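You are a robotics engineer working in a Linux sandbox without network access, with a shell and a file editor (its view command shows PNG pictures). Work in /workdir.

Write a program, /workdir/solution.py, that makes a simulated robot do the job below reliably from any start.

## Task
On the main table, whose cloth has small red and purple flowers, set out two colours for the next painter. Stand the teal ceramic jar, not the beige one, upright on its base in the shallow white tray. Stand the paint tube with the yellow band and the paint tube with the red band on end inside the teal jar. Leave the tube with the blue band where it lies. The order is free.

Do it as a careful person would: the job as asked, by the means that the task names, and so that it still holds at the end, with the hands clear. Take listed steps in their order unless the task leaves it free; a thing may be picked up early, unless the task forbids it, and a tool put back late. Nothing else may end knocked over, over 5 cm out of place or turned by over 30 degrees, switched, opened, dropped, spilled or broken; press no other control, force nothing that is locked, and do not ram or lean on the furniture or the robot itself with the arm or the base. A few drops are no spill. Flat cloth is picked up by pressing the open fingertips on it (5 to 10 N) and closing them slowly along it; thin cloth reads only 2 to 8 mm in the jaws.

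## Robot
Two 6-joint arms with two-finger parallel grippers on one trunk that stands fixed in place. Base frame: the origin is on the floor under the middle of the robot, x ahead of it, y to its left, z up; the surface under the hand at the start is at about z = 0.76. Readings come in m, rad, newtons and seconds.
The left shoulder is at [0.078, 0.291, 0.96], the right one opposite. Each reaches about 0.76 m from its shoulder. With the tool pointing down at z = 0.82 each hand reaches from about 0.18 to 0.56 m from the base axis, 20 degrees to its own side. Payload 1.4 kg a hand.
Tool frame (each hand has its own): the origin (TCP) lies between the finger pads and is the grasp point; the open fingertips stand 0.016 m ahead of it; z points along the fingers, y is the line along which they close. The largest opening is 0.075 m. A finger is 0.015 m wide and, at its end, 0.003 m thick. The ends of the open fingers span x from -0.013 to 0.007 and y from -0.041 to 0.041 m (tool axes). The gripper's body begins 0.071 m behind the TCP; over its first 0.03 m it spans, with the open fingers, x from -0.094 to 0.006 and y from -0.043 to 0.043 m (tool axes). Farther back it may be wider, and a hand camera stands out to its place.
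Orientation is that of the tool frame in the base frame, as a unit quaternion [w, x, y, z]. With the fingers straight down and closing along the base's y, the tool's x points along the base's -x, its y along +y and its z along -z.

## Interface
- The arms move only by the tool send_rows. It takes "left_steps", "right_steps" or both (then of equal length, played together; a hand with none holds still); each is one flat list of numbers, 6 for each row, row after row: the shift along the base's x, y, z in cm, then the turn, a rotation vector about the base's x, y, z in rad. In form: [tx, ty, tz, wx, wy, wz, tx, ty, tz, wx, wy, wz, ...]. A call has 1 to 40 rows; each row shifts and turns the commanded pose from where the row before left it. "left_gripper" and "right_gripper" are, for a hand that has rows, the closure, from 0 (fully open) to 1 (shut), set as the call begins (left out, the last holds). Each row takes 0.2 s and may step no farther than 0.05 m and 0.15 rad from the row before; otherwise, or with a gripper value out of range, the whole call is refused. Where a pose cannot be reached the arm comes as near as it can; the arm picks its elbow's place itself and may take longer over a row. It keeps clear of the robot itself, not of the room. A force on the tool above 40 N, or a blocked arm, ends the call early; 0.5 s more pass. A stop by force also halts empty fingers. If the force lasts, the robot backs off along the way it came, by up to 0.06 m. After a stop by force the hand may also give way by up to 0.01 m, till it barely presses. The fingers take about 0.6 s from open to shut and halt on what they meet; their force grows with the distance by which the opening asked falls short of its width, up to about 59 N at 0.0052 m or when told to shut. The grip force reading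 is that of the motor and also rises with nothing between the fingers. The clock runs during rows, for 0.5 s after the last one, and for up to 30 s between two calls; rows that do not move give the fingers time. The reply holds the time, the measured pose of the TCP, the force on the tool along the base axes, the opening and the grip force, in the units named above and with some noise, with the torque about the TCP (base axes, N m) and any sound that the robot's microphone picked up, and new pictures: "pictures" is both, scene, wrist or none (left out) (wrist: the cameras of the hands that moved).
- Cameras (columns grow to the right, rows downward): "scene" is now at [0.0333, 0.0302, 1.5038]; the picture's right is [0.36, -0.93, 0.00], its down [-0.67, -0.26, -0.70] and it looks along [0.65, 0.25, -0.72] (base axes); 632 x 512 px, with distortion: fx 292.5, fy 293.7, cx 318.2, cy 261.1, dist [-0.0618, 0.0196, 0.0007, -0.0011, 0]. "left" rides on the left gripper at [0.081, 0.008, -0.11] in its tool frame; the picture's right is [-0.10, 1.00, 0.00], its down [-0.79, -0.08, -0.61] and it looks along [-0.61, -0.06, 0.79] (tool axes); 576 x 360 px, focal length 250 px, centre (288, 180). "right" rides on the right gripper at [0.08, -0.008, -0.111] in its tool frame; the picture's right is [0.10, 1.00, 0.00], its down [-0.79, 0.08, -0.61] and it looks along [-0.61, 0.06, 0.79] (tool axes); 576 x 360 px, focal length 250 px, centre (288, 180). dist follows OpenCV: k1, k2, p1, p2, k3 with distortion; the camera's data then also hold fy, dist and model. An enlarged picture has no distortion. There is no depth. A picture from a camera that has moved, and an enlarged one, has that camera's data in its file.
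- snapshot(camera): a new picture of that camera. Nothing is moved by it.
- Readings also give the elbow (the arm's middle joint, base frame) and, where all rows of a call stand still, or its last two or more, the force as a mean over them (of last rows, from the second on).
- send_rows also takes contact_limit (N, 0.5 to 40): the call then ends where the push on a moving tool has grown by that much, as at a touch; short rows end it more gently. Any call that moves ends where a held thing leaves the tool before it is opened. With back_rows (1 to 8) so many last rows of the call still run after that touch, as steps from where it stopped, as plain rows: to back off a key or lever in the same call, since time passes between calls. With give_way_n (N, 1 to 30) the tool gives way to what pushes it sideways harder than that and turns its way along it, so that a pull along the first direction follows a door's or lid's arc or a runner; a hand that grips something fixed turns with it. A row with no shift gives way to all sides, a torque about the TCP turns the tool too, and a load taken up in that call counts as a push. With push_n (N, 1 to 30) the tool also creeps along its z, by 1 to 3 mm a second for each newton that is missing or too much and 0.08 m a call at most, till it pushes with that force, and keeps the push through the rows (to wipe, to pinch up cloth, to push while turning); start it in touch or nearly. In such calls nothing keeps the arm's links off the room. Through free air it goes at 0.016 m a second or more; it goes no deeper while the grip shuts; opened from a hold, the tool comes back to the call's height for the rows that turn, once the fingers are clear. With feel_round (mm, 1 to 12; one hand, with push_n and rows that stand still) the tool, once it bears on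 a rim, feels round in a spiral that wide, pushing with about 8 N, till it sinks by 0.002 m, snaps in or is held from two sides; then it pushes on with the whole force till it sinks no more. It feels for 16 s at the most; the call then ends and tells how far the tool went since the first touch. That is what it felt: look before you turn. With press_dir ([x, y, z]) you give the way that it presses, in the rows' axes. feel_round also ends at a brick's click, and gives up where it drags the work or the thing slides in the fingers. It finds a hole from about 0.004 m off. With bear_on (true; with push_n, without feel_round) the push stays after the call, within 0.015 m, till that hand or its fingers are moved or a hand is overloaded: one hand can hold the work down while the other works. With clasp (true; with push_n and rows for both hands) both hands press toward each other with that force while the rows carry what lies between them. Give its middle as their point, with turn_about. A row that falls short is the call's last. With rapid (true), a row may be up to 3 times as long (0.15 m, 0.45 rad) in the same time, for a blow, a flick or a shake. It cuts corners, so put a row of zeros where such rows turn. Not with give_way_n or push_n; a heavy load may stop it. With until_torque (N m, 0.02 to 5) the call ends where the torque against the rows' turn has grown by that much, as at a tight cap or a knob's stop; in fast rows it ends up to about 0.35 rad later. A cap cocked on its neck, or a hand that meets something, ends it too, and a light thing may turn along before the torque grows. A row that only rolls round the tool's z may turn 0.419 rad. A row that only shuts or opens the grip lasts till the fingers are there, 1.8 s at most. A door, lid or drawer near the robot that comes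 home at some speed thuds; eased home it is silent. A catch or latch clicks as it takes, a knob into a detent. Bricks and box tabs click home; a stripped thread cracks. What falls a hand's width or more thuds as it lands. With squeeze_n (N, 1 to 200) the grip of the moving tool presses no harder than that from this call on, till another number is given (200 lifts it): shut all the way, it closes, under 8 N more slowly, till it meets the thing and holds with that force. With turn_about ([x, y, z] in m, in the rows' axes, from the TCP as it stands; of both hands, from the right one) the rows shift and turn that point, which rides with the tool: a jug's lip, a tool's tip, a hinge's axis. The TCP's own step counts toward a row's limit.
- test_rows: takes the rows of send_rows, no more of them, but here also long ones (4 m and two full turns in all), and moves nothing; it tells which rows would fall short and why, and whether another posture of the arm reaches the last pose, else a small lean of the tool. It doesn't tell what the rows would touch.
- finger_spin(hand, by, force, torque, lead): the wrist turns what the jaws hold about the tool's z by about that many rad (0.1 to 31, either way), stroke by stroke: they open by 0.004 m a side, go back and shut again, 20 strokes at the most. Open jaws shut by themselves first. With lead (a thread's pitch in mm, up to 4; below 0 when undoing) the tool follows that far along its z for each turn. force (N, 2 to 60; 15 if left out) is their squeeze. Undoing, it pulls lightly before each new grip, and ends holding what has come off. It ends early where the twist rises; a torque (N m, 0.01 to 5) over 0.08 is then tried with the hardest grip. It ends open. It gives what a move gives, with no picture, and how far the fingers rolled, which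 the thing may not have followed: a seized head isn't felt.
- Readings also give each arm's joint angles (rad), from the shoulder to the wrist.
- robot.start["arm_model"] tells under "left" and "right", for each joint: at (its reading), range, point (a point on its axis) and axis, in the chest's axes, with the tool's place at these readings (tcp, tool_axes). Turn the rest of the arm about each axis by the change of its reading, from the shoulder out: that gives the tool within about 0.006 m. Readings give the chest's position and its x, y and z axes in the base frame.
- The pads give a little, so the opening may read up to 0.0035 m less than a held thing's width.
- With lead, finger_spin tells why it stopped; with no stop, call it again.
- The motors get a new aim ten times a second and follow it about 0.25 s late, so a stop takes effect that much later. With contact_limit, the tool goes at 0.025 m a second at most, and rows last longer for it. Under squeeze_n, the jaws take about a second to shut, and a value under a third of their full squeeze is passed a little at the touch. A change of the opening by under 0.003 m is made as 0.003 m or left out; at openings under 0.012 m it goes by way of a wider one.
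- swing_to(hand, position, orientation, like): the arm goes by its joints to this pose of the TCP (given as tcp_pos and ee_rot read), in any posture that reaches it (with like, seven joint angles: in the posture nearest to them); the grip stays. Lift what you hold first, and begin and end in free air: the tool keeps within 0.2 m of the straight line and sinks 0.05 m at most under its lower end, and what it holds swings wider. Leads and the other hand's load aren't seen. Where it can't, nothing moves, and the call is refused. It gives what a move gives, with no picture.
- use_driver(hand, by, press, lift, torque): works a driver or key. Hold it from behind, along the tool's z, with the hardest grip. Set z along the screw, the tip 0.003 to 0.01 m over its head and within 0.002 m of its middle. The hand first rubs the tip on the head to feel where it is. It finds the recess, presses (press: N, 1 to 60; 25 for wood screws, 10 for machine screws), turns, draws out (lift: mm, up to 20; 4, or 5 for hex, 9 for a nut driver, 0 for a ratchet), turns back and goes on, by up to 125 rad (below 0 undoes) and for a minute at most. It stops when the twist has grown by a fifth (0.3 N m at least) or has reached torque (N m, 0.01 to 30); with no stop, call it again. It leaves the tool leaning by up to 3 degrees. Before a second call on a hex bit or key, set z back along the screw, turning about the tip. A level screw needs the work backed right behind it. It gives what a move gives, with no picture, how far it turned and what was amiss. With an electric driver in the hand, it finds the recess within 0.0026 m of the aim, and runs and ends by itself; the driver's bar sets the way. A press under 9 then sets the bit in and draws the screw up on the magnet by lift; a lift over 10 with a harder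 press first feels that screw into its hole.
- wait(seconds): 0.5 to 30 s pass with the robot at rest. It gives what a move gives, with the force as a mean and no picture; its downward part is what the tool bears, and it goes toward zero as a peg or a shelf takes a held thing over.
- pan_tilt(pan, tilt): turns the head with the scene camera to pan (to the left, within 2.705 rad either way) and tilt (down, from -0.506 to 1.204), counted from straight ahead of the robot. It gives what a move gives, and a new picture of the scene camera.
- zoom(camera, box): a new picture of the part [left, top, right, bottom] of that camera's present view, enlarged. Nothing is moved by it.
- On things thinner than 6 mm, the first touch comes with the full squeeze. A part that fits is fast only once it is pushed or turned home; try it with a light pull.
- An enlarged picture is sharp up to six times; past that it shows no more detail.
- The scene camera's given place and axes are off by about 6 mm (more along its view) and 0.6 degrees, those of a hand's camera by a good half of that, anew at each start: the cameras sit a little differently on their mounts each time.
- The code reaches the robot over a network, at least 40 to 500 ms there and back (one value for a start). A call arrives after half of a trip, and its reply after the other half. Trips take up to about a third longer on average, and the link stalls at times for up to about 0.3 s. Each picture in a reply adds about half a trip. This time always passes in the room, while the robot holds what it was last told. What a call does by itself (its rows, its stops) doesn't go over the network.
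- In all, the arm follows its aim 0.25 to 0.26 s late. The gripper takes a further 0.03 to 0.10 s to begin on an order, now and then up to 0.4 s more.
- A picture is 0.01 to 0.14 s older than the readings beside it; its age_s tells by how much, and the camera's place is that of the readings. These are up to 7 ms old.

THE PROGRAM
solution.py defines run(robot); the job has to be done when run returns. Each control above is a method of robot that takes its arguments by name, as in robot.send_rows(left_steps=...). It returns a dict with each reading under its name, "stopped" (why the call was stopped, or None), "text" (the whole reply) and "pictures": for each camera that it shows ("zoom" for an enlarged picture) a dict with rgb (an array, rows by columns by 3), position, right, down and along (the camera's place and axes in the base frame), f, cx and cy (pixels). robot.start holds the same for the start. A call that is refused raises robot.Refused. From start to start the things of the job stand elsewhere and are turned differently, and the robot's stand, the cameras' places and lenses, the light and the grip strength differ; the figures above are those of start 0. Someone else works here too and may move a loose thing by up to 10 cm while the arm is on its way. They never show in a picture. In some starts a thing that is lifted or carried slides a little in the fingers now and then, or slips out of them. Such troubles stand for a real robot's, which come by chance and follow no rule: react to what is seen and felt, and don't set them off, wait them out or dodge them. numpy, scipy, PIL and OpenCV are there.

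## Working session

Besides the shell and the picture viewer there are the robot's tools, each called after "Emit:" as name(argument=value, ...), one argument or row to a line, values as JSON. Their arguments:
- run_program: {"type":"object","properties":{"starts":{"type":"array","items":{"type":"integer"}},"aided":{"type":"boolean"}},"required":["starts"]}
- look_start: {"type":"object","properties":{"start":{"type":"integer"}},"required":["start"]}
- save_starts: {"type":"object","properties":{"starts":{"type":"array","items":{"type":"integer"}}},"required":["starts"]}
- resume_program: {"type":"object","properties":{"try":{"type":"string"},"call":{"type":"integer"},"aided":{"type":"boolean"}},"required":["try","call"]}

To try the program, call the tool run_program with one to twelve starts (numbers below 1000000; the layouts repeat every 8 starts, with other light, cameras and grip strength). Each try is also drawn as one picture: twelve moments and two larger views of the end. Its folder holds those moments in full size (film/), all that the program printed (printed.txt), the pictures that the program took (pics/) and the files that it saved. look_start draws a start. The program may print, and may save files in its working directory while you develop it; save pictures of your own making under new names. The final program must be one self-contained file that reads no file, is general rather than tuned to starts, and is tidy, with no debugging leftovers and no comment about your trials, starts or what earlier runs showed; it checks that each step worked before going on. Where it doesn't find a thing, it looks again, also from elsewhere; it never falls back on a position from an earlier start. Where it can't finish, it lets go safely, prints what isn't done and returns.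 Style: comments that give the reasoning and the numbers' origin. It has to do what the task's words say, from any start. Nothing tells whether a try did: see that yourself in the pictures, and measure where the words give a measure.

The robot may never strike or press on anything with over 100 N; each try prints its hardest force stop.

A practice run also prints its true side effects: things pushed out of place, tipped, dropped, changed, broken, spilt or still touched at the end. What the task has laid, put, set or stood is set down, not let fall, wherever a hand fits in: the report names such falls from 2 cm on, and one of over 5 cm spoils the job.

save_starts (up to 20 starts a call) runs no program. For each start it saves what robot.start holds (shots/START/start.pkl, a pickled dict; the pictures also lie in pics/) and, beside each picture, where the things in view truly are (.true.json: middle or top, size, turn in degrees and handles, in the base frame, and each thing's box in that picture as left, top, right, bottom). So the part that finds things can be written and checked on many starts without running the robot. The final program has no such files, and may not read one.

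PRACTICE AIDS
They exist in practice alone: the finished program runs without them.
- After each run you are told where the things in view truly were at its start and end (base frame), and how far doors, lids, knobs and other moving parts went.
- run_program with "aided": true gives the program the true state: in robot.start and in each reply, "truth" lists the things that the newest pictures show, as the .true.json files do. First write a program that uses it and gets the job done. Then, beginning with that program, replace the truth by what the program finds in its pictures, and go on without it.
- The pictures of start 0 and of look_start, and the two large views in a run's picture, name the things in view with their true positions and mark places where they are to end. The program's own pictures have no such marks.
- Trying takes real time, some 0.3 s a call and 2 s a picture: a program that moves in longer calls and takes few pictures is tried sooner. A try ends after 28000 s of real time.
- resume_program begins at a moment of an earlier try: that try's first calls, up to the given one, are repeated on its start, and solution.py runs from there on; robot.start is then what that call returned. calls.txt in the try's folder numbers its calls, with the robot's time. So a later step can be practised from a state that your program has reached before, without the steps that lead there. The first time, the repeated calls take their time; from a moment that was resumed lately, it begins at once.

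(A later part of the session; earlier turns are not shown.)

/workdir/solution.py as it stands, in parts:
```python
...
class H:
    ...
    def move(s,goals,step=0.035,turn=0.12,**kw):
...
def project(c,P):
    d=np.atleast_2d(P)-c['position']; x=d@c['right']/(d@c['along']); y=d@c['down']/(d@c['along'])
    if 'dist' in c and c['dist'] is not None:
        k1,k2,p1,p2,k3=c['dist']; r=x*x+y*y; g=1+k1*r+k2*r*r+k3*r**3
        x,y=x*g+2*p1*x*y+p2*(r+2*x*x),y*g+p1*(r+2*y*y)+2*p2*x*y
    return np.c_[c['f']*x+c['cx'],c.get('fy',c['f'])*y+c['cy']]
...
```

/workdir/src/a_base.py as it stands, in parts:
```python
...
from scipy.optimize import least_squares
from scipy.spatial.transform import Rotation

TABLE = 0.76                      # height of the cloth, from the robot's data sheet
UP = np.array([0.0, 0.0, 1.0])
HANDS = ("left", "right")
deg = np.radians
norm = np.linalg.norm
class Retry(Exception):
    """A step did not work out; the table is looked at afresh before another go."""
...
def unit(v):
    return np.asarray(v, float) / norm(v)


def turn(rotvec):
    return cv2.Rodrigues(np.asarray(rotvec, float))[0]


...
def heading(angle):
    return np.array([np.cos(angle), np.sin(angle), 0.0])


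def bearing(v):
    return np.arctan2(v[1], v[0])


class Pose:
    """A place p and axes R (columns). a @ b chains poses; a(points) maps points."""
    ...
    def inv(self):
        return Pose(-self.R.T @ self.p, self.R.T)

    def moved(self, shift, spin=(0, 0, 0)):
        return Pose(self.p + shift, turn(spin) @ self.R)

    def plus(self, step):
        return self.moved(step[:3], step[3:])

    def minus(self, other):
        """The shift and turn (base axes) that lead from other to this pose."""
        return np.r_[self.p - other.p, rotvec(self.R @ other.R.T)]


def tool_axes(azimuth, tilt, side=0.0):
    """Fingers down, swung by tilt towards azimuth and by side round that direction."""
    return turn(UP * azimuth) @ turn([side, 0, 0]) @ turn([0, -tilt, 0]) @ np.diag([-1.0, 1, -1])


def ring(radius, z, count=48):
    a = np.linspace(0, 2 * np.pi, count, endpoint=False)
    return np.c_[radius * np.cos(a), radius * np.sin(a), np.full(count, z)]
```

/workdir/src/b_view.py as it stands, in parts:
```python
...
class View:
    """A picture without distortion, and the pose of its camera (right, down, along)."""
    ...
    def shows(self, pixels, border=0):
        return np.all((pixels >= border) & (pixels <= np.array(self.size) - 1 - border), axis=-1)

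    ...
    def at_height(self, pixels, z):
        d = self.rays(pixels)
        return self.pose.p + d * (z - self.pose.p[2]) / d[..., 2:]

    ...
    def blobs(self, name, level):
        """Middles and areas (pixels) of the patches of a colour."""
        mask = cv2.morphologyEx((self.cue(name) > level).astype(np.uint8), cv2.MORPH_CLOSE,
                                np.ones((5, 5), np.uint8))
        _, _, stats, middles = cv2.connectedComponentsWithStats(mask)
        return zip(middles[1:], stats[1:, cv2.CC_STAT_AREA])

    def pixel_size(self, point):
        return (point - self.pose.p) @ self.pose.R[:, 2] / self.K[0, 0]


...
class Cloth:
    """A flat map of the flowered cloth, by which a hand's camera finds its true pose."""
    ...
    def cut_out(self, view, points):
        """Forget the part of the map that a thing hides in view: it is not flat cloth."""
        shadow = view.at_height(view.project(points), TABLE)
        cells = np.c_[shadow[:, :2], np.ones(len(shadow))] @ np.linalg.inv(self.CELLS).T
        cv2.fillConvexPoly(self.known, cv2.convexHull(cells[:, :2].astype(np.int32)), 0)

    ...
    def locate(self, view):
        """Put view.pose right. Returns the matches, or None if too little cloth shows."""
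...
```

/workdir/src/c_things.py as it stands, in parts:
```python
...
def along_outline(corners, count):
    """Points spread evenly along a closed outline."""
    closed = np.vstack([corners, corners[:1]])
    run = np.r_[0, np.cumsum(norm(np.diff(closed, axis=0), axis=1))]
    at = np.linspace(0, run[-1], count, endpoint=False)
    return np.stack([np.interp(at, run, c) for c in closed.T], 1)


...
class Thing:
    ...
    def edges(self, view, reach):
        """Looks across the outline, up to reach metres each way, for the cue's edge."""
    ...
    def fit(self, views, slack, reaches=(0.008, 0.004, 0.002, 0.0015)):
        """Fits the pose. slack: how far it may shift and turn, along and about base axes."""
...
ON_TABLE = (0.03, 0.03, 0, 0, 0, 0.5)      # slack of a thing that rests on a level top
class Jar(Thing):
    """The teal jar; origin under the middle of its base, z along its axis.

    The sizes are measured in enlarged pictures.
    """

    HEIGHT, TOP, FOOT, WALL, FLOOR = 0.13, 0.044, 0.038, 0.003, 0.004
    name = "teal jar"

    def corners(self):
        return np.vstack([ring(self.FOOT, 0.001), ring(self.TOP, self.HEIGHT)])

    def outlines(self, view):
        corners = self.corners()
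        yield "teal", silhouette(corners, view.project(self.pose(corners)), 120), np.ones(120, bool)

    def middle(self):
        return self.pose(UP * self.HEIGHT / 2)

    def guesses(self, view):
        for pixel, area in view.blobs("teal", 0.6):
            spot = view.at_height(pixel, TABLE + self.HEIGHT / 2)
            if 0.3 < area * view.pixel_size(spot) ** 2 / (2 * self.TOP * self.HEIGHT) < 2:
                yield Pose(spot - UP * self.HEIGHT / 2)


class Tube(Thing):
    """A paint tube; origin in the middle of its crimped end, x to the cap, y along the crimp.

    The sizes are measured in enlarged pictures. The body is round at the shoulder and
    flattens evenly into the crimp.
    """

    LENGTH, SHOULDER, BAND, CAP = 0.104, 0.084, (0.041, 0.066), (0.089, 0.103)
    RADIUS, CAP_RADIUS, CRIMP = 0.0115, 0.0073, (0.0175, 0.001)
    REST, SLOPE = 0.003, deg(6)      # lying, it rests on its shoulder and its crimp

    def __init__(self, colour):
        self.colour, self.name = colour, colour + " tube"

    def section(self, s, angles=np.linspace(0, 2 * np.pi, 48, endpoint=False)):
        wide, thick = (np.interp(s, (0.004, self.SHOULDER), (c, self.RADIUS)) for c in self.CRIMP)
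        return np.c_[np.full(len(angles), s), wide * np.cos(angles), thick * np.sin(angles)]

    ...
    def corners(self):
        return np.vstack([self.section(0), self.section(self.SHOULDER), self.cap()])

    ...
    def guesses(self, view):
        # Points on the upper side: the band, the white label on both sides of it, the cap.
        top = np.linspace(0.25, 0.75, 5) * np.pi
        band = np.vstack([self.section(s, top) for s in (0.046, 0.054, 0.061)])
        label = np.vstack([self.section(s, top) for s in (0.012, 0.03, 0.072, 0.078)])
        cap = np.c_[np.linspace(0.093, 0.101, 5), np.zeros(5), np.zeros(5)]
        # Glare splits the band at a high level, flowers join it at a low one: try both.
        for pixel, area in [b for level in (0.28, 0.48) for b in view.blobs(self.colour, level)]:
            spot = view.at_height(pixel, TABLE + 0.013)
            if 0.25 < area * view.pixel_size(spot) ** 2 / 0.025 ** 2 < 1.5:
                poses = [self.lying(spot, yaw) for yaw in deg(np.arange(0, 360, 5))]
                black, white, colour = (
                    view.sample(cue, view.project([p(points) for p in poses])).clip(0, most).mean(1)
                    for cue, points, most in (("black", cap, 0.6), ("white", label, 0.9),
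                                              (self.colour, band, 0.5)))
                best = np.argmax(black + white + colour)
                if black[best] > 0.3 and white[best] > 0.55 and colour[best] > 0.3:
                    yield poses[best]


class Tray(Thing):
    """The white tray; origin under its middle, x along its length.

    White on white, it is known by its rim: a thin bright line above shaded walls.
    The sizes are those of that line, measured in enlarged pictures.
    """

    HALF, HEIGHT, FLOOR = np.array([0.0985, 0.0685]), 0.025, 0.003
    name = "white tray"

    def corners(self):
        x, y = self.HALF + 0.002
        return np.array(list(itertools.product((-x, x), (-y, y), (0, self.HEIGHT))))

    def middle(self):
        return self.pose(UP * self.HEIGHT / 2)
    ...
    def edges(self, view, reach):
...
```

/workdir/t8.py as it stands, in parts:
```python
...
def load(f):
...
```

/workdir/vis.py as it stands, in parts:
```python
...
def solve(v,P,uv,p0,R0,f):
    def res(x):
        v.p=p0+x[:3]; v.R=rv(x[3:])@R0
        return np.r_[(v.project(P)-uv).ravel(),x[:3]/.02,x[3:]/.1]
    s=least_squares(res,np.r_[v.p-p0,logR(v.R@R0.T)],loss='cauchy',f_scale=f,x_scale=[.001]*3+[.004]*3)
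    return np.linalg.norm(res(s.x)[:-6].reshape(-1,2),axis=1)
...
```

```bash
cd /workdir/src; python3 - <<'EOF'
s=open('c_things.py').read()
s=s.replace("0.13, 0.044, 0.038, 0.003, 0.004","0.131, 0.043, 0.0355, 0.003, 0.004")
s=s.replace("0.104, 0.084, (0.041, 0.066), (0.089, 0.103)","0.104, 0.084, (0.043, 0.0663), (0.0895, 0.102)")
s=s.replace("0.0115, 0.0073, (0.0175, 0.001)","0.011, 0.007, (0.017, 0.001)").replace("0.003, deg(6)      #","0.005, deg(4)      #")
s=s.replace("np.array([0.0985, 0.0685])","np.array([0.0981, 0.0681])")
s=s.replace("for s in (0.046, 0.054, 0.061)","for s in (0.047, 0.055, 0.062)")
s=s.replace('''    def middle(self):
        return self.pose(UP * self.HEIGHT / 2)

    def guesses(self, view):
        for pixel, area in view.blobs("teal"''','''    def radius(self, height):
        return np.interp(height, (0, self.HEIGHT), (self.FOOT, self.TOP))

    def surface(self):
        return np.vstack([ring(self.radius(z), z) for z in np.linspace(0, self.HEIGHT, 24)])

    def middle(self):
        return self.pose(UP * self.HEIGHT / 2)

    def guesses(self, view):
        for pixel, area in view.blobs("teal"''')
s=s.replace('''    def middle(self):
        return self.pose([np.mean(self.BAND), 0, 0])
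''','''    def surface(self):
        return np.vstack([self.section(s)[::3] for s in np.linspace(0, self.SHOULDER, 18)]
                         + [self.cap()])

    def middle(self):
        return self.pose([np.mean(self.BAND), 0, 0])
''')
s=s.replace('''    def middle(self):
        return self.pose(UP * self.HEIGHT / 2)

    def rim(self, count):''','''    def surface(self):
        rim = along_outline(self.corners()[[1, 3, 7, 5]], 140)
        return np.vstack([rim - UP * drop for drop in (0, 0.008, 0.016)])

    def middle(self):
        return self.pose(UP * self.HEIGHT / 2)

    def rim(self, count):''')
s=s.replace('''    def guesses(self, view):
        """The best places for a rect''','''    def seen_scale(self, view):
        """The tray's size as view shows it, over its true size; None if a side is hidden."""
        points, found = next(self.edges(view, 0.005))[:2]
        found = self.pose.inv()(view.at_height(found, TABLE + self.HEIGHT))
        sides = [sign * found[points[:, axis] == sign * self.HALF[axis], axis]
                 for axis, sign in itertools.product((0, 1), (-1, 1))]
        if min(map(len, sides)) < 8:
            return None
        return sum(map(np.median, sides)) / (2 * self.HALF.sum())

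    def guesses(self, view):
        """The best places for a rect''')
open('c_things.py','w').write(s)
EOF
cat > d_arm.py <<'EOF'
# ---------------------------------------------------------------- the arms

OPEN = 0.075
TIP = np.array([0.001, 0, 0.016])         # middle of the fingers' ends, in the tool frame
TIP_CORNER = np.array([0.007, 0, 0.016])  # their corner on the camera's side


def finger_points(opening):
    """The fingers' edges in the tool frame, as enlarged side views show them.

    A finger is a wedge: straight on the camera's side, sloping at 45 degrees on the
    other, and a quarter of its length thick.
    """
    back = np.linspace(0, 0.075, 16)      # distance from the tip
    points = [np.c_[0.007 - across * (0.012 + back),
                    sign * (opening / 2 + outer * (0.0025 + 0.25 * back)), TIP[2] - back]
              for across in np.linspace(0, 1, 5) for outer in (0, 1) for sign in (-1, 1)]
    return np.vstack(points)


def body_points():
    """The gripper's body, the wrist and the camera, in the tool frame."""
    boxes = (((-0.094, -0.045, -0.1), (0.006, 0.045, -0.06)),
             ((-0.125, -0.035, -0.2), (0.02, 0.035, -0.14)),
             ((0.0, -0.015, -0.125), (0.07, 0.015, -0.11)),
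             ((0.066, -0.02, -0.125), (0.095, 0.02, -0.097)))
    return np.vstack([list(itertools.product(*np.linspace(a, b, 5).T)) for a, b in boxes])


BODY = body_points()


class Arm:
    """One arm: its kinematics, and what is known of how far its readings are off."""

    JOINTS = [0, 1, 3, 4, 5, 6]     # the third of the seven readings is a dummy
    ELBOW = 2

    def __init__(self, start, side):
        self.side, self.sign = side, 1 if side == "left" else -1
        model = start["arm_model"][side]
        chest = Pose(start["chest position"], np.transpose(start["chest axes"]))
        self.zero = np.array(model["at"])[self.JOINTS]
        self.low, self.high = np.array(model["range"])[self.JOINTS].T
        self.axes = np.array([unit(chest.R @ model["axis"][j]) for j in self.JOINTS])
        self.points = chest(model["point"])[self.JOINTS]
        self.home = chest @ Pose(model["tcp"],
                                 Rotation.from_matrix(np.transpose(model["tool_axes"])).as_matrix())
        self.sightings = []          # (joint angles, true pose minus reading)
        self.read(start)
        self.command = self.reading
        self.mount = self.reading.inv() @ View(start["pictures"][side]).pose
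        self.load = None             # the thing in the fingers

    def read(self, reply):
        w, x, y, z = reply[self.side + "_ee_rot"]
        self.reading = Pose(reply[self.side + "_tcp_pos"],
                            Rotation.from_quat([x, y, z, w]).as_matrix())
        self.q = np.array(reply[self.side + "_joint angles"])[self.JOINTS]
        self.width = reply[self.side + "_width"]

    def forward(self, q):
        """The tool's pose at joint angles q, and its Jacobian."""
        link, axes, points = Pose(), [], []
        for axis, point, angle in zip(self.axes, self.points, q - self.zero):
            axes.append(link.R @ axis)
            points.append(link(point))
            R = turn(axis * angle)
            link = link @ Pose(point - R @ point, R)
        tool = link @ self.home
        return tool, np.c_[np.cross(axes, tool.p - np.array(points)), axes].T

    def inverse(self, pose, q=None):
        """The joint angles that come nearest to a pose, and how far short they fall."""
        if q is None:
            swing = (self.azimuth(pose.p) - self.azimuth(self.home.p)) * self.axes[0, 2]
            q = np.array([self.zero[0] + swing, 0.7, 1.4, 0.4, 1.57, 0.0])
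        weight = np.array([1, 1, 1, 0.2, 0.2, 0.2])      # a radian counts as 0.2 m
        for _ in range(60):
            tool, J = self.forward(q)
            miss, J = pose.minus(tool) * weight, J * weight[:, None]
            if norm(miss) < 1e-4:
                break
            step = J.T @ np.linalg.solve(J @ J.T + (2e-5 + 0.02 * norm(miss)) * np.eye(6), miss)
            q = np.clip(q + step * min(1, 0.5 / np.abs(step).max()),
                        self.low + 0.01, self.high - 0.01)
        return q, norm(miss)

    def azimuth(self, point):
        return bearing(point - self.points[0])

    def distance(self, point):
        return norm((point - self.points[0])[:2])

    def reaches(self, pose, bend=0.5):
        """Whether the true pose can be taken with room left to correct it.

        An elbow straighter than bend makes large joint moves of small corrections.
        """
        q, short = self.inverse(self.as_read(pose))
        return (short < 5e-4 and q[self.ELBOW] > bend
                and min((q - self.low).min(), (self.high - q).min()) > 0.1)

    def error_causes(self, q):
        """What each cause of error does to the tool's pose at q, at its usual size."""
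        tool, J = self.forward(q)
        zero, one = np.zeros((3, 3)), np.eye(3)
        return np.hstack([
            J * [0.008, 0.008, 0.008, 0.012, 0.012, 0.012],         # joints' zeros
            J * J[2] * 0.03,                                        # sag, with gravity's lever
            np.vstack([tool.R, zero]) * 0.004, np.vstack([zero, tool.R]) * 0.05,   # the hand's seat
            np.vstack([one, zero]) * 0.01,                          # the map's shift ...
            np.r_[np.cross(UP, tool.p), UP][:, None] * 0.01])       # ... and turn

    def error(self, q):
        """True pose minus reading at q: a Gaussian process over all the sightings."""
        if not self.sightings:
            return np.zeros(6)
        angles = np.array([s[0] for s in self.sightings] + [q])
        causes = np.vstack([self.error_causes(a) for a in angles])
        # What the causes leave over: 1.5 mm and 0.3 degrees, alike within half a radian.
        rest = np.diag(np.repeat([0.0015, 0.005], 3) ** 2)
        alike = np.exp(-((angles[:, None] - angles) ** 2).sum(2) / 0.5)
        cover = causes @ causes.T + np.kron(alike, rest)
        # The joints' play has changed since the older sightings: the last one counts most.
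        noise = np.kron(np.diag([0.5] * (len(self.sightings) - 1) + [0.01]), rest)
        seen = np.concatenate([s[1] for s in self.sightings])
        return cover[-6:, :-6] @ np.linalg.solve(cover[:-6, :-6] + noise, seen)

    def sighted(self, camera, reading, q):
        """Takes note of where the hand's camera truly was at a reading."""
        error = (camera @ self.mount.inv()).minus(reading)
        # Sightings from nearly the same posture are replaced; the newest ten suffice.
        self.sightings = [s for s in self.sightings if norm(s[0] - q) > 0.15][-9:] + [(q, error)]

    def tool(self):
        """The tool's true pose."""
        return self.reading.plus(self.error(self.q))

    def as_read(self, pose):
        """What the readings will say when the tool truly has this pose."""
        return pose.plus(-self.error(self.inverse(pose)[0]))

    def seen_fingertips(self, view):
        """The middle of the open fingertips in the tool frame, as the camera's given mount has it."""
        camera = self.mount
        rays = []
        for sign in (-1, 1):
            pixel = view.project(view.pose(camera.inv()([0, sign * self.width / 2, TIP[2]])))
            x, y = pixel.astype(int) - 30
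            crop = cv2.resize(view.rgb[y:y + 90, x:x + 60].max(2), None, fx=4, fy=4,
                              interpolation=cv2.INTER_CUBIC)
            dark, light = np.percentile(crop, (8, 80))
            _, labels, stats, _ = cv2.connectedComponentsWithStats(
                (crop < 0.6 * dark + 0.4 * light).astype(np.uint8))
            rows, columns = np.nonzero(labels == 1 + np.argmax(stats[1:, cv2.CC_STAT_AREA]))
            tip = [x + (columns[rows < rows.min() + 8].mean() - 1.5) / 4, y + (rows.min() - 2) / 4]
            rays.append(camera.R @ view.pose.R.T @ view.rays(tip))
        # The tips' middles are the opening and a finger's thickness apart: that gives the range.
        far = np.linalg.lstsq(np.c_[-rays[0], rays[1]], [0, self.width + 0.004, 0], rcond=None)[0]
        return camera.p + (far[0] * rays[0] + far[1] * rays[1]) / 2


class Body:
    """The robot's controls, in true poses: moves, grips and located pictures."""

    def __init__(self, robot):
        self.robot = robot
        self.arms = [Arm(robot.start, side) for side in HANDS]
        self.overview = View(robot.start["pictures"]["scene"])
        self.scene_picture = robot.start["pictures"]["scene"]
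        self.scene_error = np.zeros(6)
        self.cloth = None

    def note(self, reply):
        for arm in self.arms:
            arm.read(reply)
        return reply

    def play(self, paths, **options):
        """Sends the arms' commands through lists of poses. Returns whether they got there."""
        length = max(map(len, paths.values()))
        for first in range(0, length, 40):
            steps = {}
            for arm, path in paths.items():
                rows = []
                for k in range(first, min(first + 40, length)):
                    pose = path[min(k, len(path) - 1)]
                    rows += list(pose.minus(arm.command) * [100, 100, 100, 1, 1, 1])
                    arm.command = pose
                steps[arm.side + "_steps"] = [float(x) for x in rows]
            reply = self.note(self.robot.send_rows(**steps, **options))
            if reply["stopped"] or "out of reach" in reply["text"]:
                print("  the move ended early:", reply["stopped"] or "out of reach")
                for arm in paths:
                    arm.command = arm.reading
                return False
        return True

    @staticmethod
    def joint_path(arm, goal, step):
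        """Rows that turn the joints evenly: a straight line may run a joint into its end."""
        start = arm.inverse(arm.command, arm.q)[0]
        end = arm.inverse(goal)[0]
        fine = [arm.forward(start + (end - start) * k)[0] for k in np.linspace(0, 1, 21)]
        rate = np.array([b.minus(a) for a, b in zip(fine, fine[1:])]) * 20
        # A row of `step` metres may turn by 3.5 times as many radians. The sine starts and
        # ends the move gently, and needs pi / 2 times the rows.
        rows = max(norm(rate[:, :3], axis=1).max(), norm(rate[:, 3:], axis=1).max() / 3.5) / step
        shares = (1 - np.cos(np.linspace(0, np.pi, int(rows * np.pi / 2) + 3)[1:])) / 2
        return [arm.forward(start + (end - start) * k)[0] for k in shares]

    def travel(self, goals, step=0.038, **options):
        """A long move through free air, of one arm or both."""
        paths = {arm: self.joint_path(arm, arm.as_read(goal), step) for arm, goal in goals.items()}
        if not self.play(paths, **options):
            raise Retry("a move through the air was cut short")

    def line(self, arm, goal, step=0.012, **options):
        """A straight move. The command keeps its lead over the tool, which carries the load."""
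        change = arm.as_read(goal).minus(arm.reading)
        rows = int(max(norm(change[:3]), norm(change[3:]) / 4) / step) + 1
        path, q = [], arm.q
        for k in range(1, rows + 1):
            pose = arm.command.plus(change * k / rows)
            q, short = arm.inverse(pose, q)
            path.append(pose if short < 5e-4 else arm.forward(q)[0])
        return self.play({arm: path}, **options)

    def settle(self, arm, goal, within=0.002, step=0.012, tries=5, **options):
        """A straight move, repeated till the joints' friction leaves it close enough."""
        for attempt in range(tries):
            miss = goal.minus(arm.tool())
            if norm(miss[:3]) < within and norm(miss[3:]) < deg(2):
                break
            # Later corrections are damped: a sticking joint breaks loose with a jump.
            share = 1.0 if attempt == 0 else 0.8
            if not self.line(arm, arm.tool().plus(share * miss), step, **options):
                raise Retry("the hand was stopped on its way")
        return norm(goal.p - arm.tool().p)

    def grip(self, arm, opening, squeeze=200):
        """Sets the fingers' opening, standing still while they move (0.6 s, slowly 1 s)."""
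        closure = float(np.clip(1 - opening / OPEN, 0, 1))
        self.play({arm: [arm.command] * (4 if opening else 6)}, squeeze_n=squeeze,
                  **{arm.side + "_gripper": closure})
        return arm.width

    def turn_head(self, pan, tilt):
        reply = self.note(self.robot.pan_tilt(pan=pan, tilt=tilt))
        self.scene_picture = reply["pictures"]["scene"]
        self.overview = self.scene_view(self.scene_picture)

    def scene_view(self, picture):
        view = View(picture)
        view.pose = view.pose.plus(self.scene_error)
        return view

    def enlarge(self, camera, whole, point, half):
        """An enlarged picture of the part within half metres of a point."""
        width, height = whole.size
        x = np.clip(half / whole.pixel_size(point), width / 12, width / 2 - 1)
        y = x * height / width
        u, v = np.clip(whole.project(point), (x, y), (width - x, height - y))
        box = [int(u - x), int(v - y), int(u + x), int(v + y)]
        return self.robot.zoom(camera=camera, box=box)["pictures"]["zoom"]

    def scene(self, point, half):
        return self.scene_view(self.enlarge("scene", self.overview, point, half))

    def hand_view(self, arm):
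        """A picture from a hand's camera, located by the cloth where enough of it shows."""
        view = View(self.robot.snapshot(camera=arm.side)["pictures"][arm.side])
        view.pose = arm.tool() @ arm.mount
        view.matches = self.cloth.locate(view)
        if view.matches:
            arm.sighted(view.pose, arm.reading, arm.q)
        return view

    def hand_closeup(self, arm, whole, point, half):
        view = View(self.enlarge(arm.side, whole, point, half))
        view.pose = whole.pose
        return view


EOF
cat > e_job.py <<'EOF'
# ---------------------------------------------------------------- the job

class Job(Body):

    def __init__(self, robot):
        super().__init__(robot)
        self.jar, self.tray = Jar(), Tray()
        self.tubes = [Tube("yellow"), Tube("red")]
        self.things = [self.jar, self.tray, *self.tubes, Tube("blue")]
        self.stood = []                # the tubes that have been put into the jar

    # ------------------------------------------------------------ looking

    def park(self, arms=None):
        """Beside the robot and high, the hands hide nothing of the table from the head."""
        self.travel({arm: Pose([0.25, 0.47 * arm.sign, 1.0], tool_axes(0.7 * arm.sign, 0.25))
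                     for arm in arms or self.arms})

    def table_views(self):
        """Four enlarged pictures, of about 1 mm a pixel, cover all that the arms reach."""
        return [self.scene(np.array([x, y, TABLE]), 0.31)
                for x, y in ((0.75, 0.17), (0.75, -0.25), (0.38, 0.17), (0.38, -0.22))]

    @staticmethod
    def search(thing, views):
        """Finds a thing that rests on the table; its pose is None if it is not there."""
        found = [(0.0, None)]
        for view in views:
            for thing.pose in thing.guesses(view):
                if view.shows(view.project(thing.middle())):
                    found.append((thing.fit([view], ON_TABLE), thing.pose))
        thing.quality, thing.pose = max(found, key=lambda f: f[0])
        if thing.quality < 0.4:
            thing.pose = None
        return thing.pose is not None

    def survey(self, views):
        for thing in self.things:
            if thing not in self.stood:
                self.search(thing, views)
        self.cloth = Cloth(views)
        for thing in self.things:
            if thing.pose is not None:
                self.cloth.cut_out(views[0], thing.pose(thing.corners()))

    def calibrate(self):
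        """Maps the cloth, and finds by it the errors of the cameras' mounts and of the arms."""
        self.park()
        self.turn_head(0.0, 0.9)
        views = self.table_views()
        self.survey(views)
        shots, tips = [], {arm: [] for arm in self.arms}
        for x, y, z, azimuth, tilt in ((0.36, 0.17, 0.97, -0.3, 0.0), (0.45, 0.13, 0.97, -0.2, 0.55)):
            self.travel({arm: Pose([x, y * arm.sign, z], tool_axes(azimuth * arm.sign, tilt))
                         for arm in self.arms}, left_gripper=0.0, right_gripper=0.0)
            self.note(self.robot.wait(seconds=0.5))
            for arm in self.arms:
                view = self.hand_view(arm)
                tips[arm].append(arm.seen_fingertips(view))
                if view.matches:
                    shots.append((arm, arm.reading, arm.q, view))
        for arm in self.arms:
            # The camera sees the tips' corners; blur takes 1.5 mm off them.
            shift = TIP_CORNER - [0.0005, 0, 0.0015] - np.array(tips[arm])
            shift = shift[norm(shift, axis=1) < 0.018]
            if len(shift):
                arm.mount = arm.mount.moved(shift.mean(0))
            arm.sightings = []
            print("  mount", arm.side, np.round(shift * 1000, 1).tolist())

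        # Seen from a head that leans other than it is said to, the map is skewed, and the
        # hands' pictures do not quite fit it. The lean that makes them fit is the true one.
        eye, starts = self.overview.pose.p, [shot[3].pose for shot in shots]

        def misfit(x):
            gaps = [x[:2] / 0.02]
            for (*_, view), start, step in zip(shots, starts, x[2:].reshape(-1, 6)):
                view.pose = start.plus(step)
                rays = (view.matches[0] - eye) @ turn([x[0], x[1], 0]).T
                points = eye + rays * (TABLE - eye[2]) / rays[:, 2:]
                gaps.append((view.project(points) - view.matches[1]).ravel())
            return np.concatenate(gaps)

        x = least_squares(misfit, np.zeros(2 + 6 * len(shots)), loss="cauchy", f_scale=0.5,
                          x_scale=0.002).x
        misfit(x)
        self.correct_scene(views, [0, 0, 0, x[0], x[1], 0])
        # The head's height sets the map's scale; the tray's known size gives it.
        scale = 1.0
        if self.search(self.tray, views):
            best = min(views, key=lambda v: norm(v.project(self.tray.middle()) - np.divide(v.size, 2)))
            scale = np.clip(self.tray.seen_scale(best) or 1.0, 0.97, 1.03)
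        below = np.array([eye[0], eye[1], TABLE])
        self.correct_scene(views, [*((eye - below) * (1 / scale - 1)), 0, 0, 0])
        for arm, reading, q, view in shots:
            arm.sighted(Pose(below + (view.pose.p - below) / scale, view.pose.R), reading, q)
        self.survey(views)
        print("  scene", np.degrees(x[:2]).round(2), round(scale, 4), len(shots))

    def correct_scene(self, views, step):
        self.scene_error += step
        for view in views + [self.overview]:
            view.pose = view.pose.plus(np.array(step))

    def clearance(self, points, but=()):
        """The least distance from points to the things on the table."""
        others = [t.pose(t.surface()) for t in self.things if t.pose is not None and t not in but]
        return cKDTree(np.vstack(others)).query(points)[0].min() if others else 1.0

    # ------------------------------------------------------------ the jar

    def rim_grip(self, arm, tilt, side):
        """The pose that pinches the jar's wall at one side, one finger in the jar.

        The jar is wider than the fingers open. The fingers' straight edges dip under the
        rim along a chord, which has to be short enough for the inner one to fit the curve.
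        """
        depth = min(0.03, 0.038 / np.tan(tilt))
        chord = depth * np.tan(tilt)
        centre = self.jar.pose(UP * Jar.HEIGHT)
        offset = Jar.TOP - 0.004
        azimuth = arm.azimuth(centre) + side * np.arcsin(offset / arm.distance(centre))
        ahead = heading(azimuth)
        corner = centre + side * offset * np.cross(UP, ahead) + ahead * (chord / 2 - 0.002) - UP * depth
        R = tool_axes(azimuth, tilt)
        return Pose(corner - R @ TIP_CORNER, R), depth

    def track_jar(self, arm):
        """Refits the jar in the hand's picture, so that its place is right for that hand."""
        view = self.hand_view(arm)
        before = self.jar.pose
        quality = self.jar.fit([view], (0.02, 0.02, 0.005, 0, 0, 0), (0.016, 0.008, 0.004, 0.002))
        print("  jar seen", round(quality, 2), np.round(1000 * (self.jar.pose.p - before.p), 1))
        if quality < 0.3 or norm(self.jar.pose.p - before.p) > 0.025:
            raise Retry("the jar is not where it was")

    def move_jar(self):
        jar = self.jar
        arm = min(self.arms, key=lambda a: max(a.distance(jar.pose.p), a.distance(self.tray.pose.p)))
        for tilt in deg(np.arange(40, 75, 2)):
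            grip, depth = self.rim_grip(arm, tilt, arm.sign)
            if arm.reaches(grip) and arm.reaches(grip.moved(UP * 0.05), 0.3):
                break
        else:
            return self.fetch_jar(arm)
        print("  tilt", np.degrees(tilt))
        back = -heading(arm.azimuth(grip.p))
        self.travel({arm: grip.moved(UP * 0.06 + back * 0.1)}, **{arm.side + "_gripper": 0.4})
        self.track_jar(arm)
        for height in (depth + 0.02, depth + 0.008):
            self.settle(arm, self.rim_grip(arm, tilt, arm.sign)[0].moved(UP * height), 0.004)
            self.track_jar(arm)
        print("  miss", self.settle(arm, self.rim_grip(arm, tilt, arm.sign)[0], step=0.006))
        self.track_jar(arm)
        print("  width", self.grip(arm, 0, squeeze=40))
        hold = arm.tool().inv() @ jar.pose
        self.settle(arm, arm.tool().moved(UP * 0.05), 0.008, step=0.008, tries=2)
        for height in (0.045, 0.02):
            jar.pose = arm.tool() @ hold
            views = [self.scene(jar.middle(), 0.13), self.hand_view(arm)]
            jar.fit(views, (0.01, 0.01, 0.01, 0.15, 0.15, 0), (0.016, 0.008, 0.004, 0.002))
            print("  held", jar.quality, jar.pose.p, jar.pose.R[:, 2], arm.width)
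            hold = arm.tool().inv() @ jar.pose
            spot = self.tray.pose(UP * Tray.FLOOR)
            spin = turn(UP * (arm.azimuth(spot) - arm.azimuth(jar.pose.p)))
            goal = Pose(spot, spin @ upright(jar.pose.R, jar.pose.R[:, 2], UP)) @ hold.inv()
            self.settle(arm, goal.moved(UP * height), 0.004, step=0.015, tries=3)
        self.settle(arm, goal.moved(UP * -0.003), 0.003, step=0.004, tries=3)
        self.grip(arm, 0.035)
        self.line(arm, arm.tool().moved(UP * (depth + 0.04)))

    # ------------------------------------------------------------ the tubes

    def tube_grip(self, tube, tilt, side, flip, skew=0.0):
        """The pose that takes a lying tube by the round part between band and shoulder."""
        azimuth = bearing(-tube.pose.R[:, 0]) + np.pi * flip + skew
        R = tool_axes(azimuth, tilt, side)
        # The fingers' lowest corner stays 3 mm off the cloth, well under the tube's axis.
        corner = tube.pose([0.073, 0, 0]) - 0.006 * heading(azimuth)
        return Pose(corner - UP * 0.007 - R @ TIP_CORNER, R)

    def track_tube(self, arm, tube):
        view = self.hand_view(arm)
        before = tube.middle()
        close = self.hand_closeup(arm, view, before, 0.07)
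        quality = tube.fit([close], ON_TABLE)
        print("  tube seen", round(quality, 2), np.round(1000 * (tube.middle() - before), 1),
              bool(view.matches))
        if quality < 0.35:
            raise Retry(f"the {tube.name} is not where it was")

    def pick_tube(self, arm, tube):
        for tilt in deg(np.arange(10, 48, 4)):
            grip = self.tube_grip(tube, tilt, 0, 0)
            if arm.reaches(grip, 0.7) and arm.reaches(grip.moved(UP * 0.08)):
                break
        print("  tilt", np.degrees(tilt))
        self.travel({arm: grip.moved(UP * 0.08)}, **{arm.side + "_gripper": 1 - 0.046 / OPEN})
        self.track_tube(arm, tube)
        self.settle(arm, self.tube_grip(tube, tilt, 0, 0).moved(UP * 0.028), 0.003)
        self.track_tube(arm, tube)
        print("  miss", self.settle(arm, self.tube_grip(tube, tilt, 0, 0), step=0.006))
        self.track_tube(arm, tube)
        print("  width", self.grip(arm, 0, squeeze=15))
        hold = arm.tool().inv() @ tube.pose
        hold.p[1] -= hold([0.07, 0, 0])[1]
        self.line(arm, arm.tool().moved(UP * 0.08))
        return hold

    @staticmethod
    def crimp_grip(tube_pose, arm, rake=deg(32), overlap=0.017):
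        """The pose that pinches the crimp from behind, the camera towards the arm's base."""
        along = tube_pose.R[:, 0]
        wide = tube_pose.R[:, 1] * np.sign(tube_pose.R[:, 1] @ (arm.points[0] - tube_pose.p))
        z = along * np.cos(rake) - wide * np.sin(rake)
        x = along * np.sin(rake) + wide * np.cos(rake)
        R = np.c_[x, np.cross(z, x), z]
        return Pose(tube_pose([overlap, 0, 0]) - R @ TIP, R)

    def see_in_air(self, tube, arm, slack):
        whole = self.hand_view(arm)
        before = tube.pose
        views = [self.scene(tube.middle(), 0.07), self.hand_closeup(arm, whole, tube.middle(), 0.08)]
        tube.fit(views, slack, (0.014, 0.008, 0.004, 0.002, 0.0015))
        change = tube.pose.minus(before)
        print("  in air", round(tube.quality, 2), np.round(1000 * change[:3], 1),
              np.round(np.degrees(change[3:]), 1), bool(whole.matches))

    def hand_over(self, giver, taker, tube, hold):
        spot = np.array([0.4, 0.0, 0.89])
        azimuth = giver.azimuth(spot) - 0.25 * giver.sign
        lean = deg(35)
        along = -(UP * np.cos(lean) + heading(azimuth) * np.sin(lean))
        wide = np.cross(UP, heading(azimuth)) * np.sign(hold.R[1, 1])
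        R = np.c_[along, wide, np.cross(along, wide)]
        show = Pose(spot - along * 0.07, R)
        print("  reach", giver.reaches(show @ hold.inv()), taker.reaches(self.crimp_grip(show, taker)))
        self.travel({giver: show @ hold.inv()}, step=0.025)
        self.travel({taker: self.crimp_grip(show, taker, overlap=-0.04)},
                    **{taker.side + "_gripper": 1 - 0.036 / OPEN})
        tube.pose = giver.tool() @ hold
        self.see_in_air(tube, taker, (0.01, 0.01, 0.01, 0.15, 0.15, 0.15))
        self.settle(taker, self.crimp_grip(tube.pose, taker, overlap=-0.008), 0.003)
        self.see_in_air(tube, taker, (0.005, 0.005, 0.005, 0.05, 0.05, 0.05))
        print("  miss", self.settle(taker, self.crimp_grip(tube.pose, taker), step=0.006))
        print("  width", self.grip(taker, 0, squeeze=20), giver.width)
        hold = taker.tool().inv() @ tube.pose
        self.grip(giver, 0.05)
        self.line(giver, giver.tool().moved(-0.07 * giver.tool().R[:, 2]))
        self.park([giver])
        print("  width", taker.width)
        tube.pose = taker.tool() @ hold
        self.see_in_air(tube, taker, (0.005, 0.005, 0.005, 0.15, 0.15, 0.15))
        return taker.tool().inv() @ tube.pose

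    def insert(self, arm, tube, hold, side):
        jar = self.jar
        azimuth = arm.azimuth(jar.pose.p)
        ahead, across = heading(azimuth), np.cross(UP, heading(azimuth))
        R = tool_axes(azimuth, deg(32))
        R = upright(R, R @ hold.R[:, 0], -UP)
        cap = jar.pose(UP * Jar.FLOOR) + ahead * 0.007 + across * side * 0.013
        goal = Pose(cap - R @ hold([Tube.LENGTH, 0, 0]), R)
        self.line(arm, arm.tool().moved(UP * (1.0 - arm.tool().p[2])), 0.02)
        self.travel({arm: goal.moved(UP * (Jar.HEIGHT + 0.02))}, step=0.025)
        tube.pose = arm.tool() @ hold
        self.see_in_air(tube, arm, (0.005, 0.005, 0.005, 0.1, 0.1, 0.1))
        for height in (Jar.HEIGHT + 0.005, 0.08, 0.035, 0.0):
            print("  miss", self.settle(arm, goal.moved(UP * height), 0.003, step=0.008))
            self.hand_view(arm)
        self.scene(jar.middle(), 0.1)
        self.grip(arm, 0.014)
        self.line(arm, arm.tool().moved(UP * 0.06), 0.008)
        self.hand_view(arm)
        self.line(arm, arm.tool().moved(UP * 0.07), 0.015, **{arm.side + "_gripper": 0.0})
        self.hand_view(arm)
        self.stood.append(tube)
        tube.pose = None

    def work(self):
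        self.calibrate()
        for t in self.things:
            print(" ", t.name, t.middle().round(4), round(t.quality, 2))
        self.park([self.arms[1]])
        self.move_jar()
        for tube, side in zip(self.tubes, (1, -1)):
            self.park()
            self.survey(self.table_views())
            print(" ", self.jar.pose.p, self.jar.quality)
            hold = self.pick_tube(self.arms[1], tube)
            hold = self.hand_over(self.arms[1], self.arms[0], tube, hold)
            self.insert(self.arms[0], tube, hold, side)
        self.park()
        self.scene(self.jar.middle(), 0.1)


def upright(R, axis, to):
    """R after the least turn that brings axis onto `to`."""
    return Rotation.align_vectors([to], [axis])[0].as_matrix() @ R


def run(robot):
    Job(robot).work()
EOF
sed -i 's/^from scipy.spatial.transform import Rotation/from scipy.spatial import cKDTree\nfrom scipy.spatial.transform import Rotation/' a_base.py
cat > z_dev.py <<'EOF'


_run = run
def run(robot):
    import pickle, traceback, sys, io
    np.set_printoptions(precision=4, suppress=True, linewidth=150)
    log = [("start", {}, robot.start)]
    class Rec:
        start = robot.start; Refused = robot.Refused
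        def __getattr__(self, name):
            def call(**kw):
                r = getattr(robot, name)(**kw); log.append((name, kw, r)); return r
            return call
    out = sys.stdout; buf = io.StringIO()
    class Tee:
        def write(self, s): buf.write(s if s != "\n" else f"   [{len(log)-1}]\n")
        def flush(self): pass
    sys.stdout = Tee()
    try: _run(Rec())
    except Exception: print(traceback.format_exc())
    sys.stdout = out
    open("out.txt", "w").write(buf.getvalue()); pickle.dump(log, open("log.pkl", "wb"))
    print("\n".join(l for l in buf.getvalue().split("\n") if not l.startswith("  ") )[-700:])
EOF
cd ..; cat > mk.sh <<'EOF'
cd /workdir; cat src/[a-e]_*.py > clean.py; if [ "$1" = final ]; then cp clean.py solution.py; else cat clean.py src/z_dev.py > solution.py; fi; python3 -c "import solution"
EOF
bash mk.sh
```

```text
(no output)
```

Emit:
run_program(
  starts=[1],
  aided=true,
)

```text
start 1: the program ran to its end; ended at 88 s after 53 calls; force stops 0; side effects: none; picture: runs/007_start1/film.png
truly, at the start (base frame, m): brush jar middle [0.78, 0.21, 0.825], turned 90.0 degrees; white paint tray top [0.58, 0.21, 0.763], turned 90.0 degrees; lemon yellow paint tube middle [0.518, 0.0, 0.771], turned -174.0 degrees; brush jar top [0.78, 0.21, 0.764], turned 90.0 degrees; cadmium red paint tube middle [0.518, -0.05, 0.771], turned 178.0 degrees; ultramarine paint tube middle [0.518, -0.099, 0.771], turned 170.0 degrees; paint tray middle [0.58, 0.21, 0.772], turned 90.0 degrees; drawing pencil middle [0.52, -0.29, 0.764], turned 110.0 degrees
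truly, at the end (base frame, m): brush jar middle [0.577, 0.221, 0.837], turned 85.0 degrees; white paint tray top [0.558, 0.215, 0.763], turned 89.0 degrees; lemon yellow paint tube middle [0.518, 0.0, 0.771], turned -174.0 degrees; cadmium red paint tube middle [0.518, -0.05, 0.771], turned 178.0 degrees; paper sign middle [0.54, -0.59, 0.76], its own corners [[0.658, -0.451, 0.76], [0.449, -0.433, 0.76], [0.423, -0.729, 0.76], [0.632, -0.747, 0.76]], 100% lying open; drawing pencil middle [0.52, -0.29, 0.764], turned 110.0 degrees
Traceback (most recent call last):
AttributeError: 'NoneType' object has no attribute 'p'
```

```bash
cd /workdir && ls && cat runs/007_start1/out.txt | head -100 && ls runs/007_start1 runs/007_start1/pics runs/007_start1/film
```

```text
clean.py
common.py
e1.py
kin.py
mk.sh
mont.py
pics
runs
shots
solution.py
src
start0
t1.py
t2.py
t3.py
t4.py
t5.py
t6.py
t7.py
t8.py
t9.py
tmp
vis.py
  mount left []   [14]
  mount right [[-0.3, -2.0, 5.9], [0.0, -2.2, 5.6]]   [14]
  scene [-0.57 -0.37] 1.0165 4   [14]
  teal jar [0.7647 0.214  0.8255] 0.93   [14]
  white tray [0.5678 0.2127 0.7725] 0.98   [14]
  yellow tube [0.5035 0.0044 0.7688] 0.97   [14]
  red tube [ 0.5039 -0.0442  0.7688] 0.97   [14]
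  blue tube [ 0.5044 -0.0929  0.7688] 0.95   [14]
  tilt 68.0   [15]
  jar seen 0.86 [14.1 -0.6 -4. ]   [17]
  jar seen 0.89 [ 4.1 -7.2  5. ]   [20]
  jar seen 0.88 [-0.6 -1.9  0.1]   [26]
  miss 0.007611523536396767   [31]
  jar seen 0.84 [-12.9   8.7  -7.7]   [32]
  width 0.005   [33]
  held 0.7150537634408602 [0.7591 0.2128 0.7781] [ 0.0131 -0.059   0.9982] 0.0045   [37]
  held 0.7671957671957672 [0.5795 0.2115 0.8192] [-0.0379 -0.0003  0.9993] 0.0045   [42]
Traceback (most recent call last):
  File "solution.py", line 1111, in run
    try: _run(Rec())
         ~~~~^^^^^^^
  File "solution.py", line 1092, in run
    Job(robot).work()
    ~~~~~~~~~~~~~~~^^
  File "solution.py", line 1078, in work
    print(" ", self.jar.pose.p, self.jar.quality)
               ^^^^^^^^^^^^^^^
AttributeError: 'NoneType' object has no attribute 'p'
   [53]
runs/007_start1:
calls.txt
film
film.png
log.pkl
out.txt
pics
printed.txt
solution.py

runs/007_start1/film:
00_0s.png
01_6s.png
02_22s.png
03_34s.png
04_42s.png
05_47s.png
06_59s.png
07_64s.png
08_70s.png
09_76s.png
10_86s.png
11_88s.png

runs/007_start1/pics:
000_left.json
000_left.png
000_right.json
000_right.png
000_scene.json
000_scene.png
002_scene.json
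002_scene.png
003_zoom.json
003_zoom.png
004_zoom.json
004_zoom.png
005_zoom.json
005_zoom.png
006_zoom.json
006_zoom.png
010_left.json
010_left.png
011_right.json
011_right.png
015_left.json
015_left.png
016_right.json
016_right.png
020_left.json
020_left.png
024_left.json
024_left.png
031_left.json
031_left.png
038_left.json
038_left.png
043_zoom.json
043_zoom.png
044_left.json
044_left.png
050_zoom.json
050_zoom.png
051_left.json
051_left.png
061_zoom.json
061_zoom.png
063_zoom.json
063_zoom.png
064_zoom.json
064_zoom.png
065_zoom.json
065_zoom.png
```

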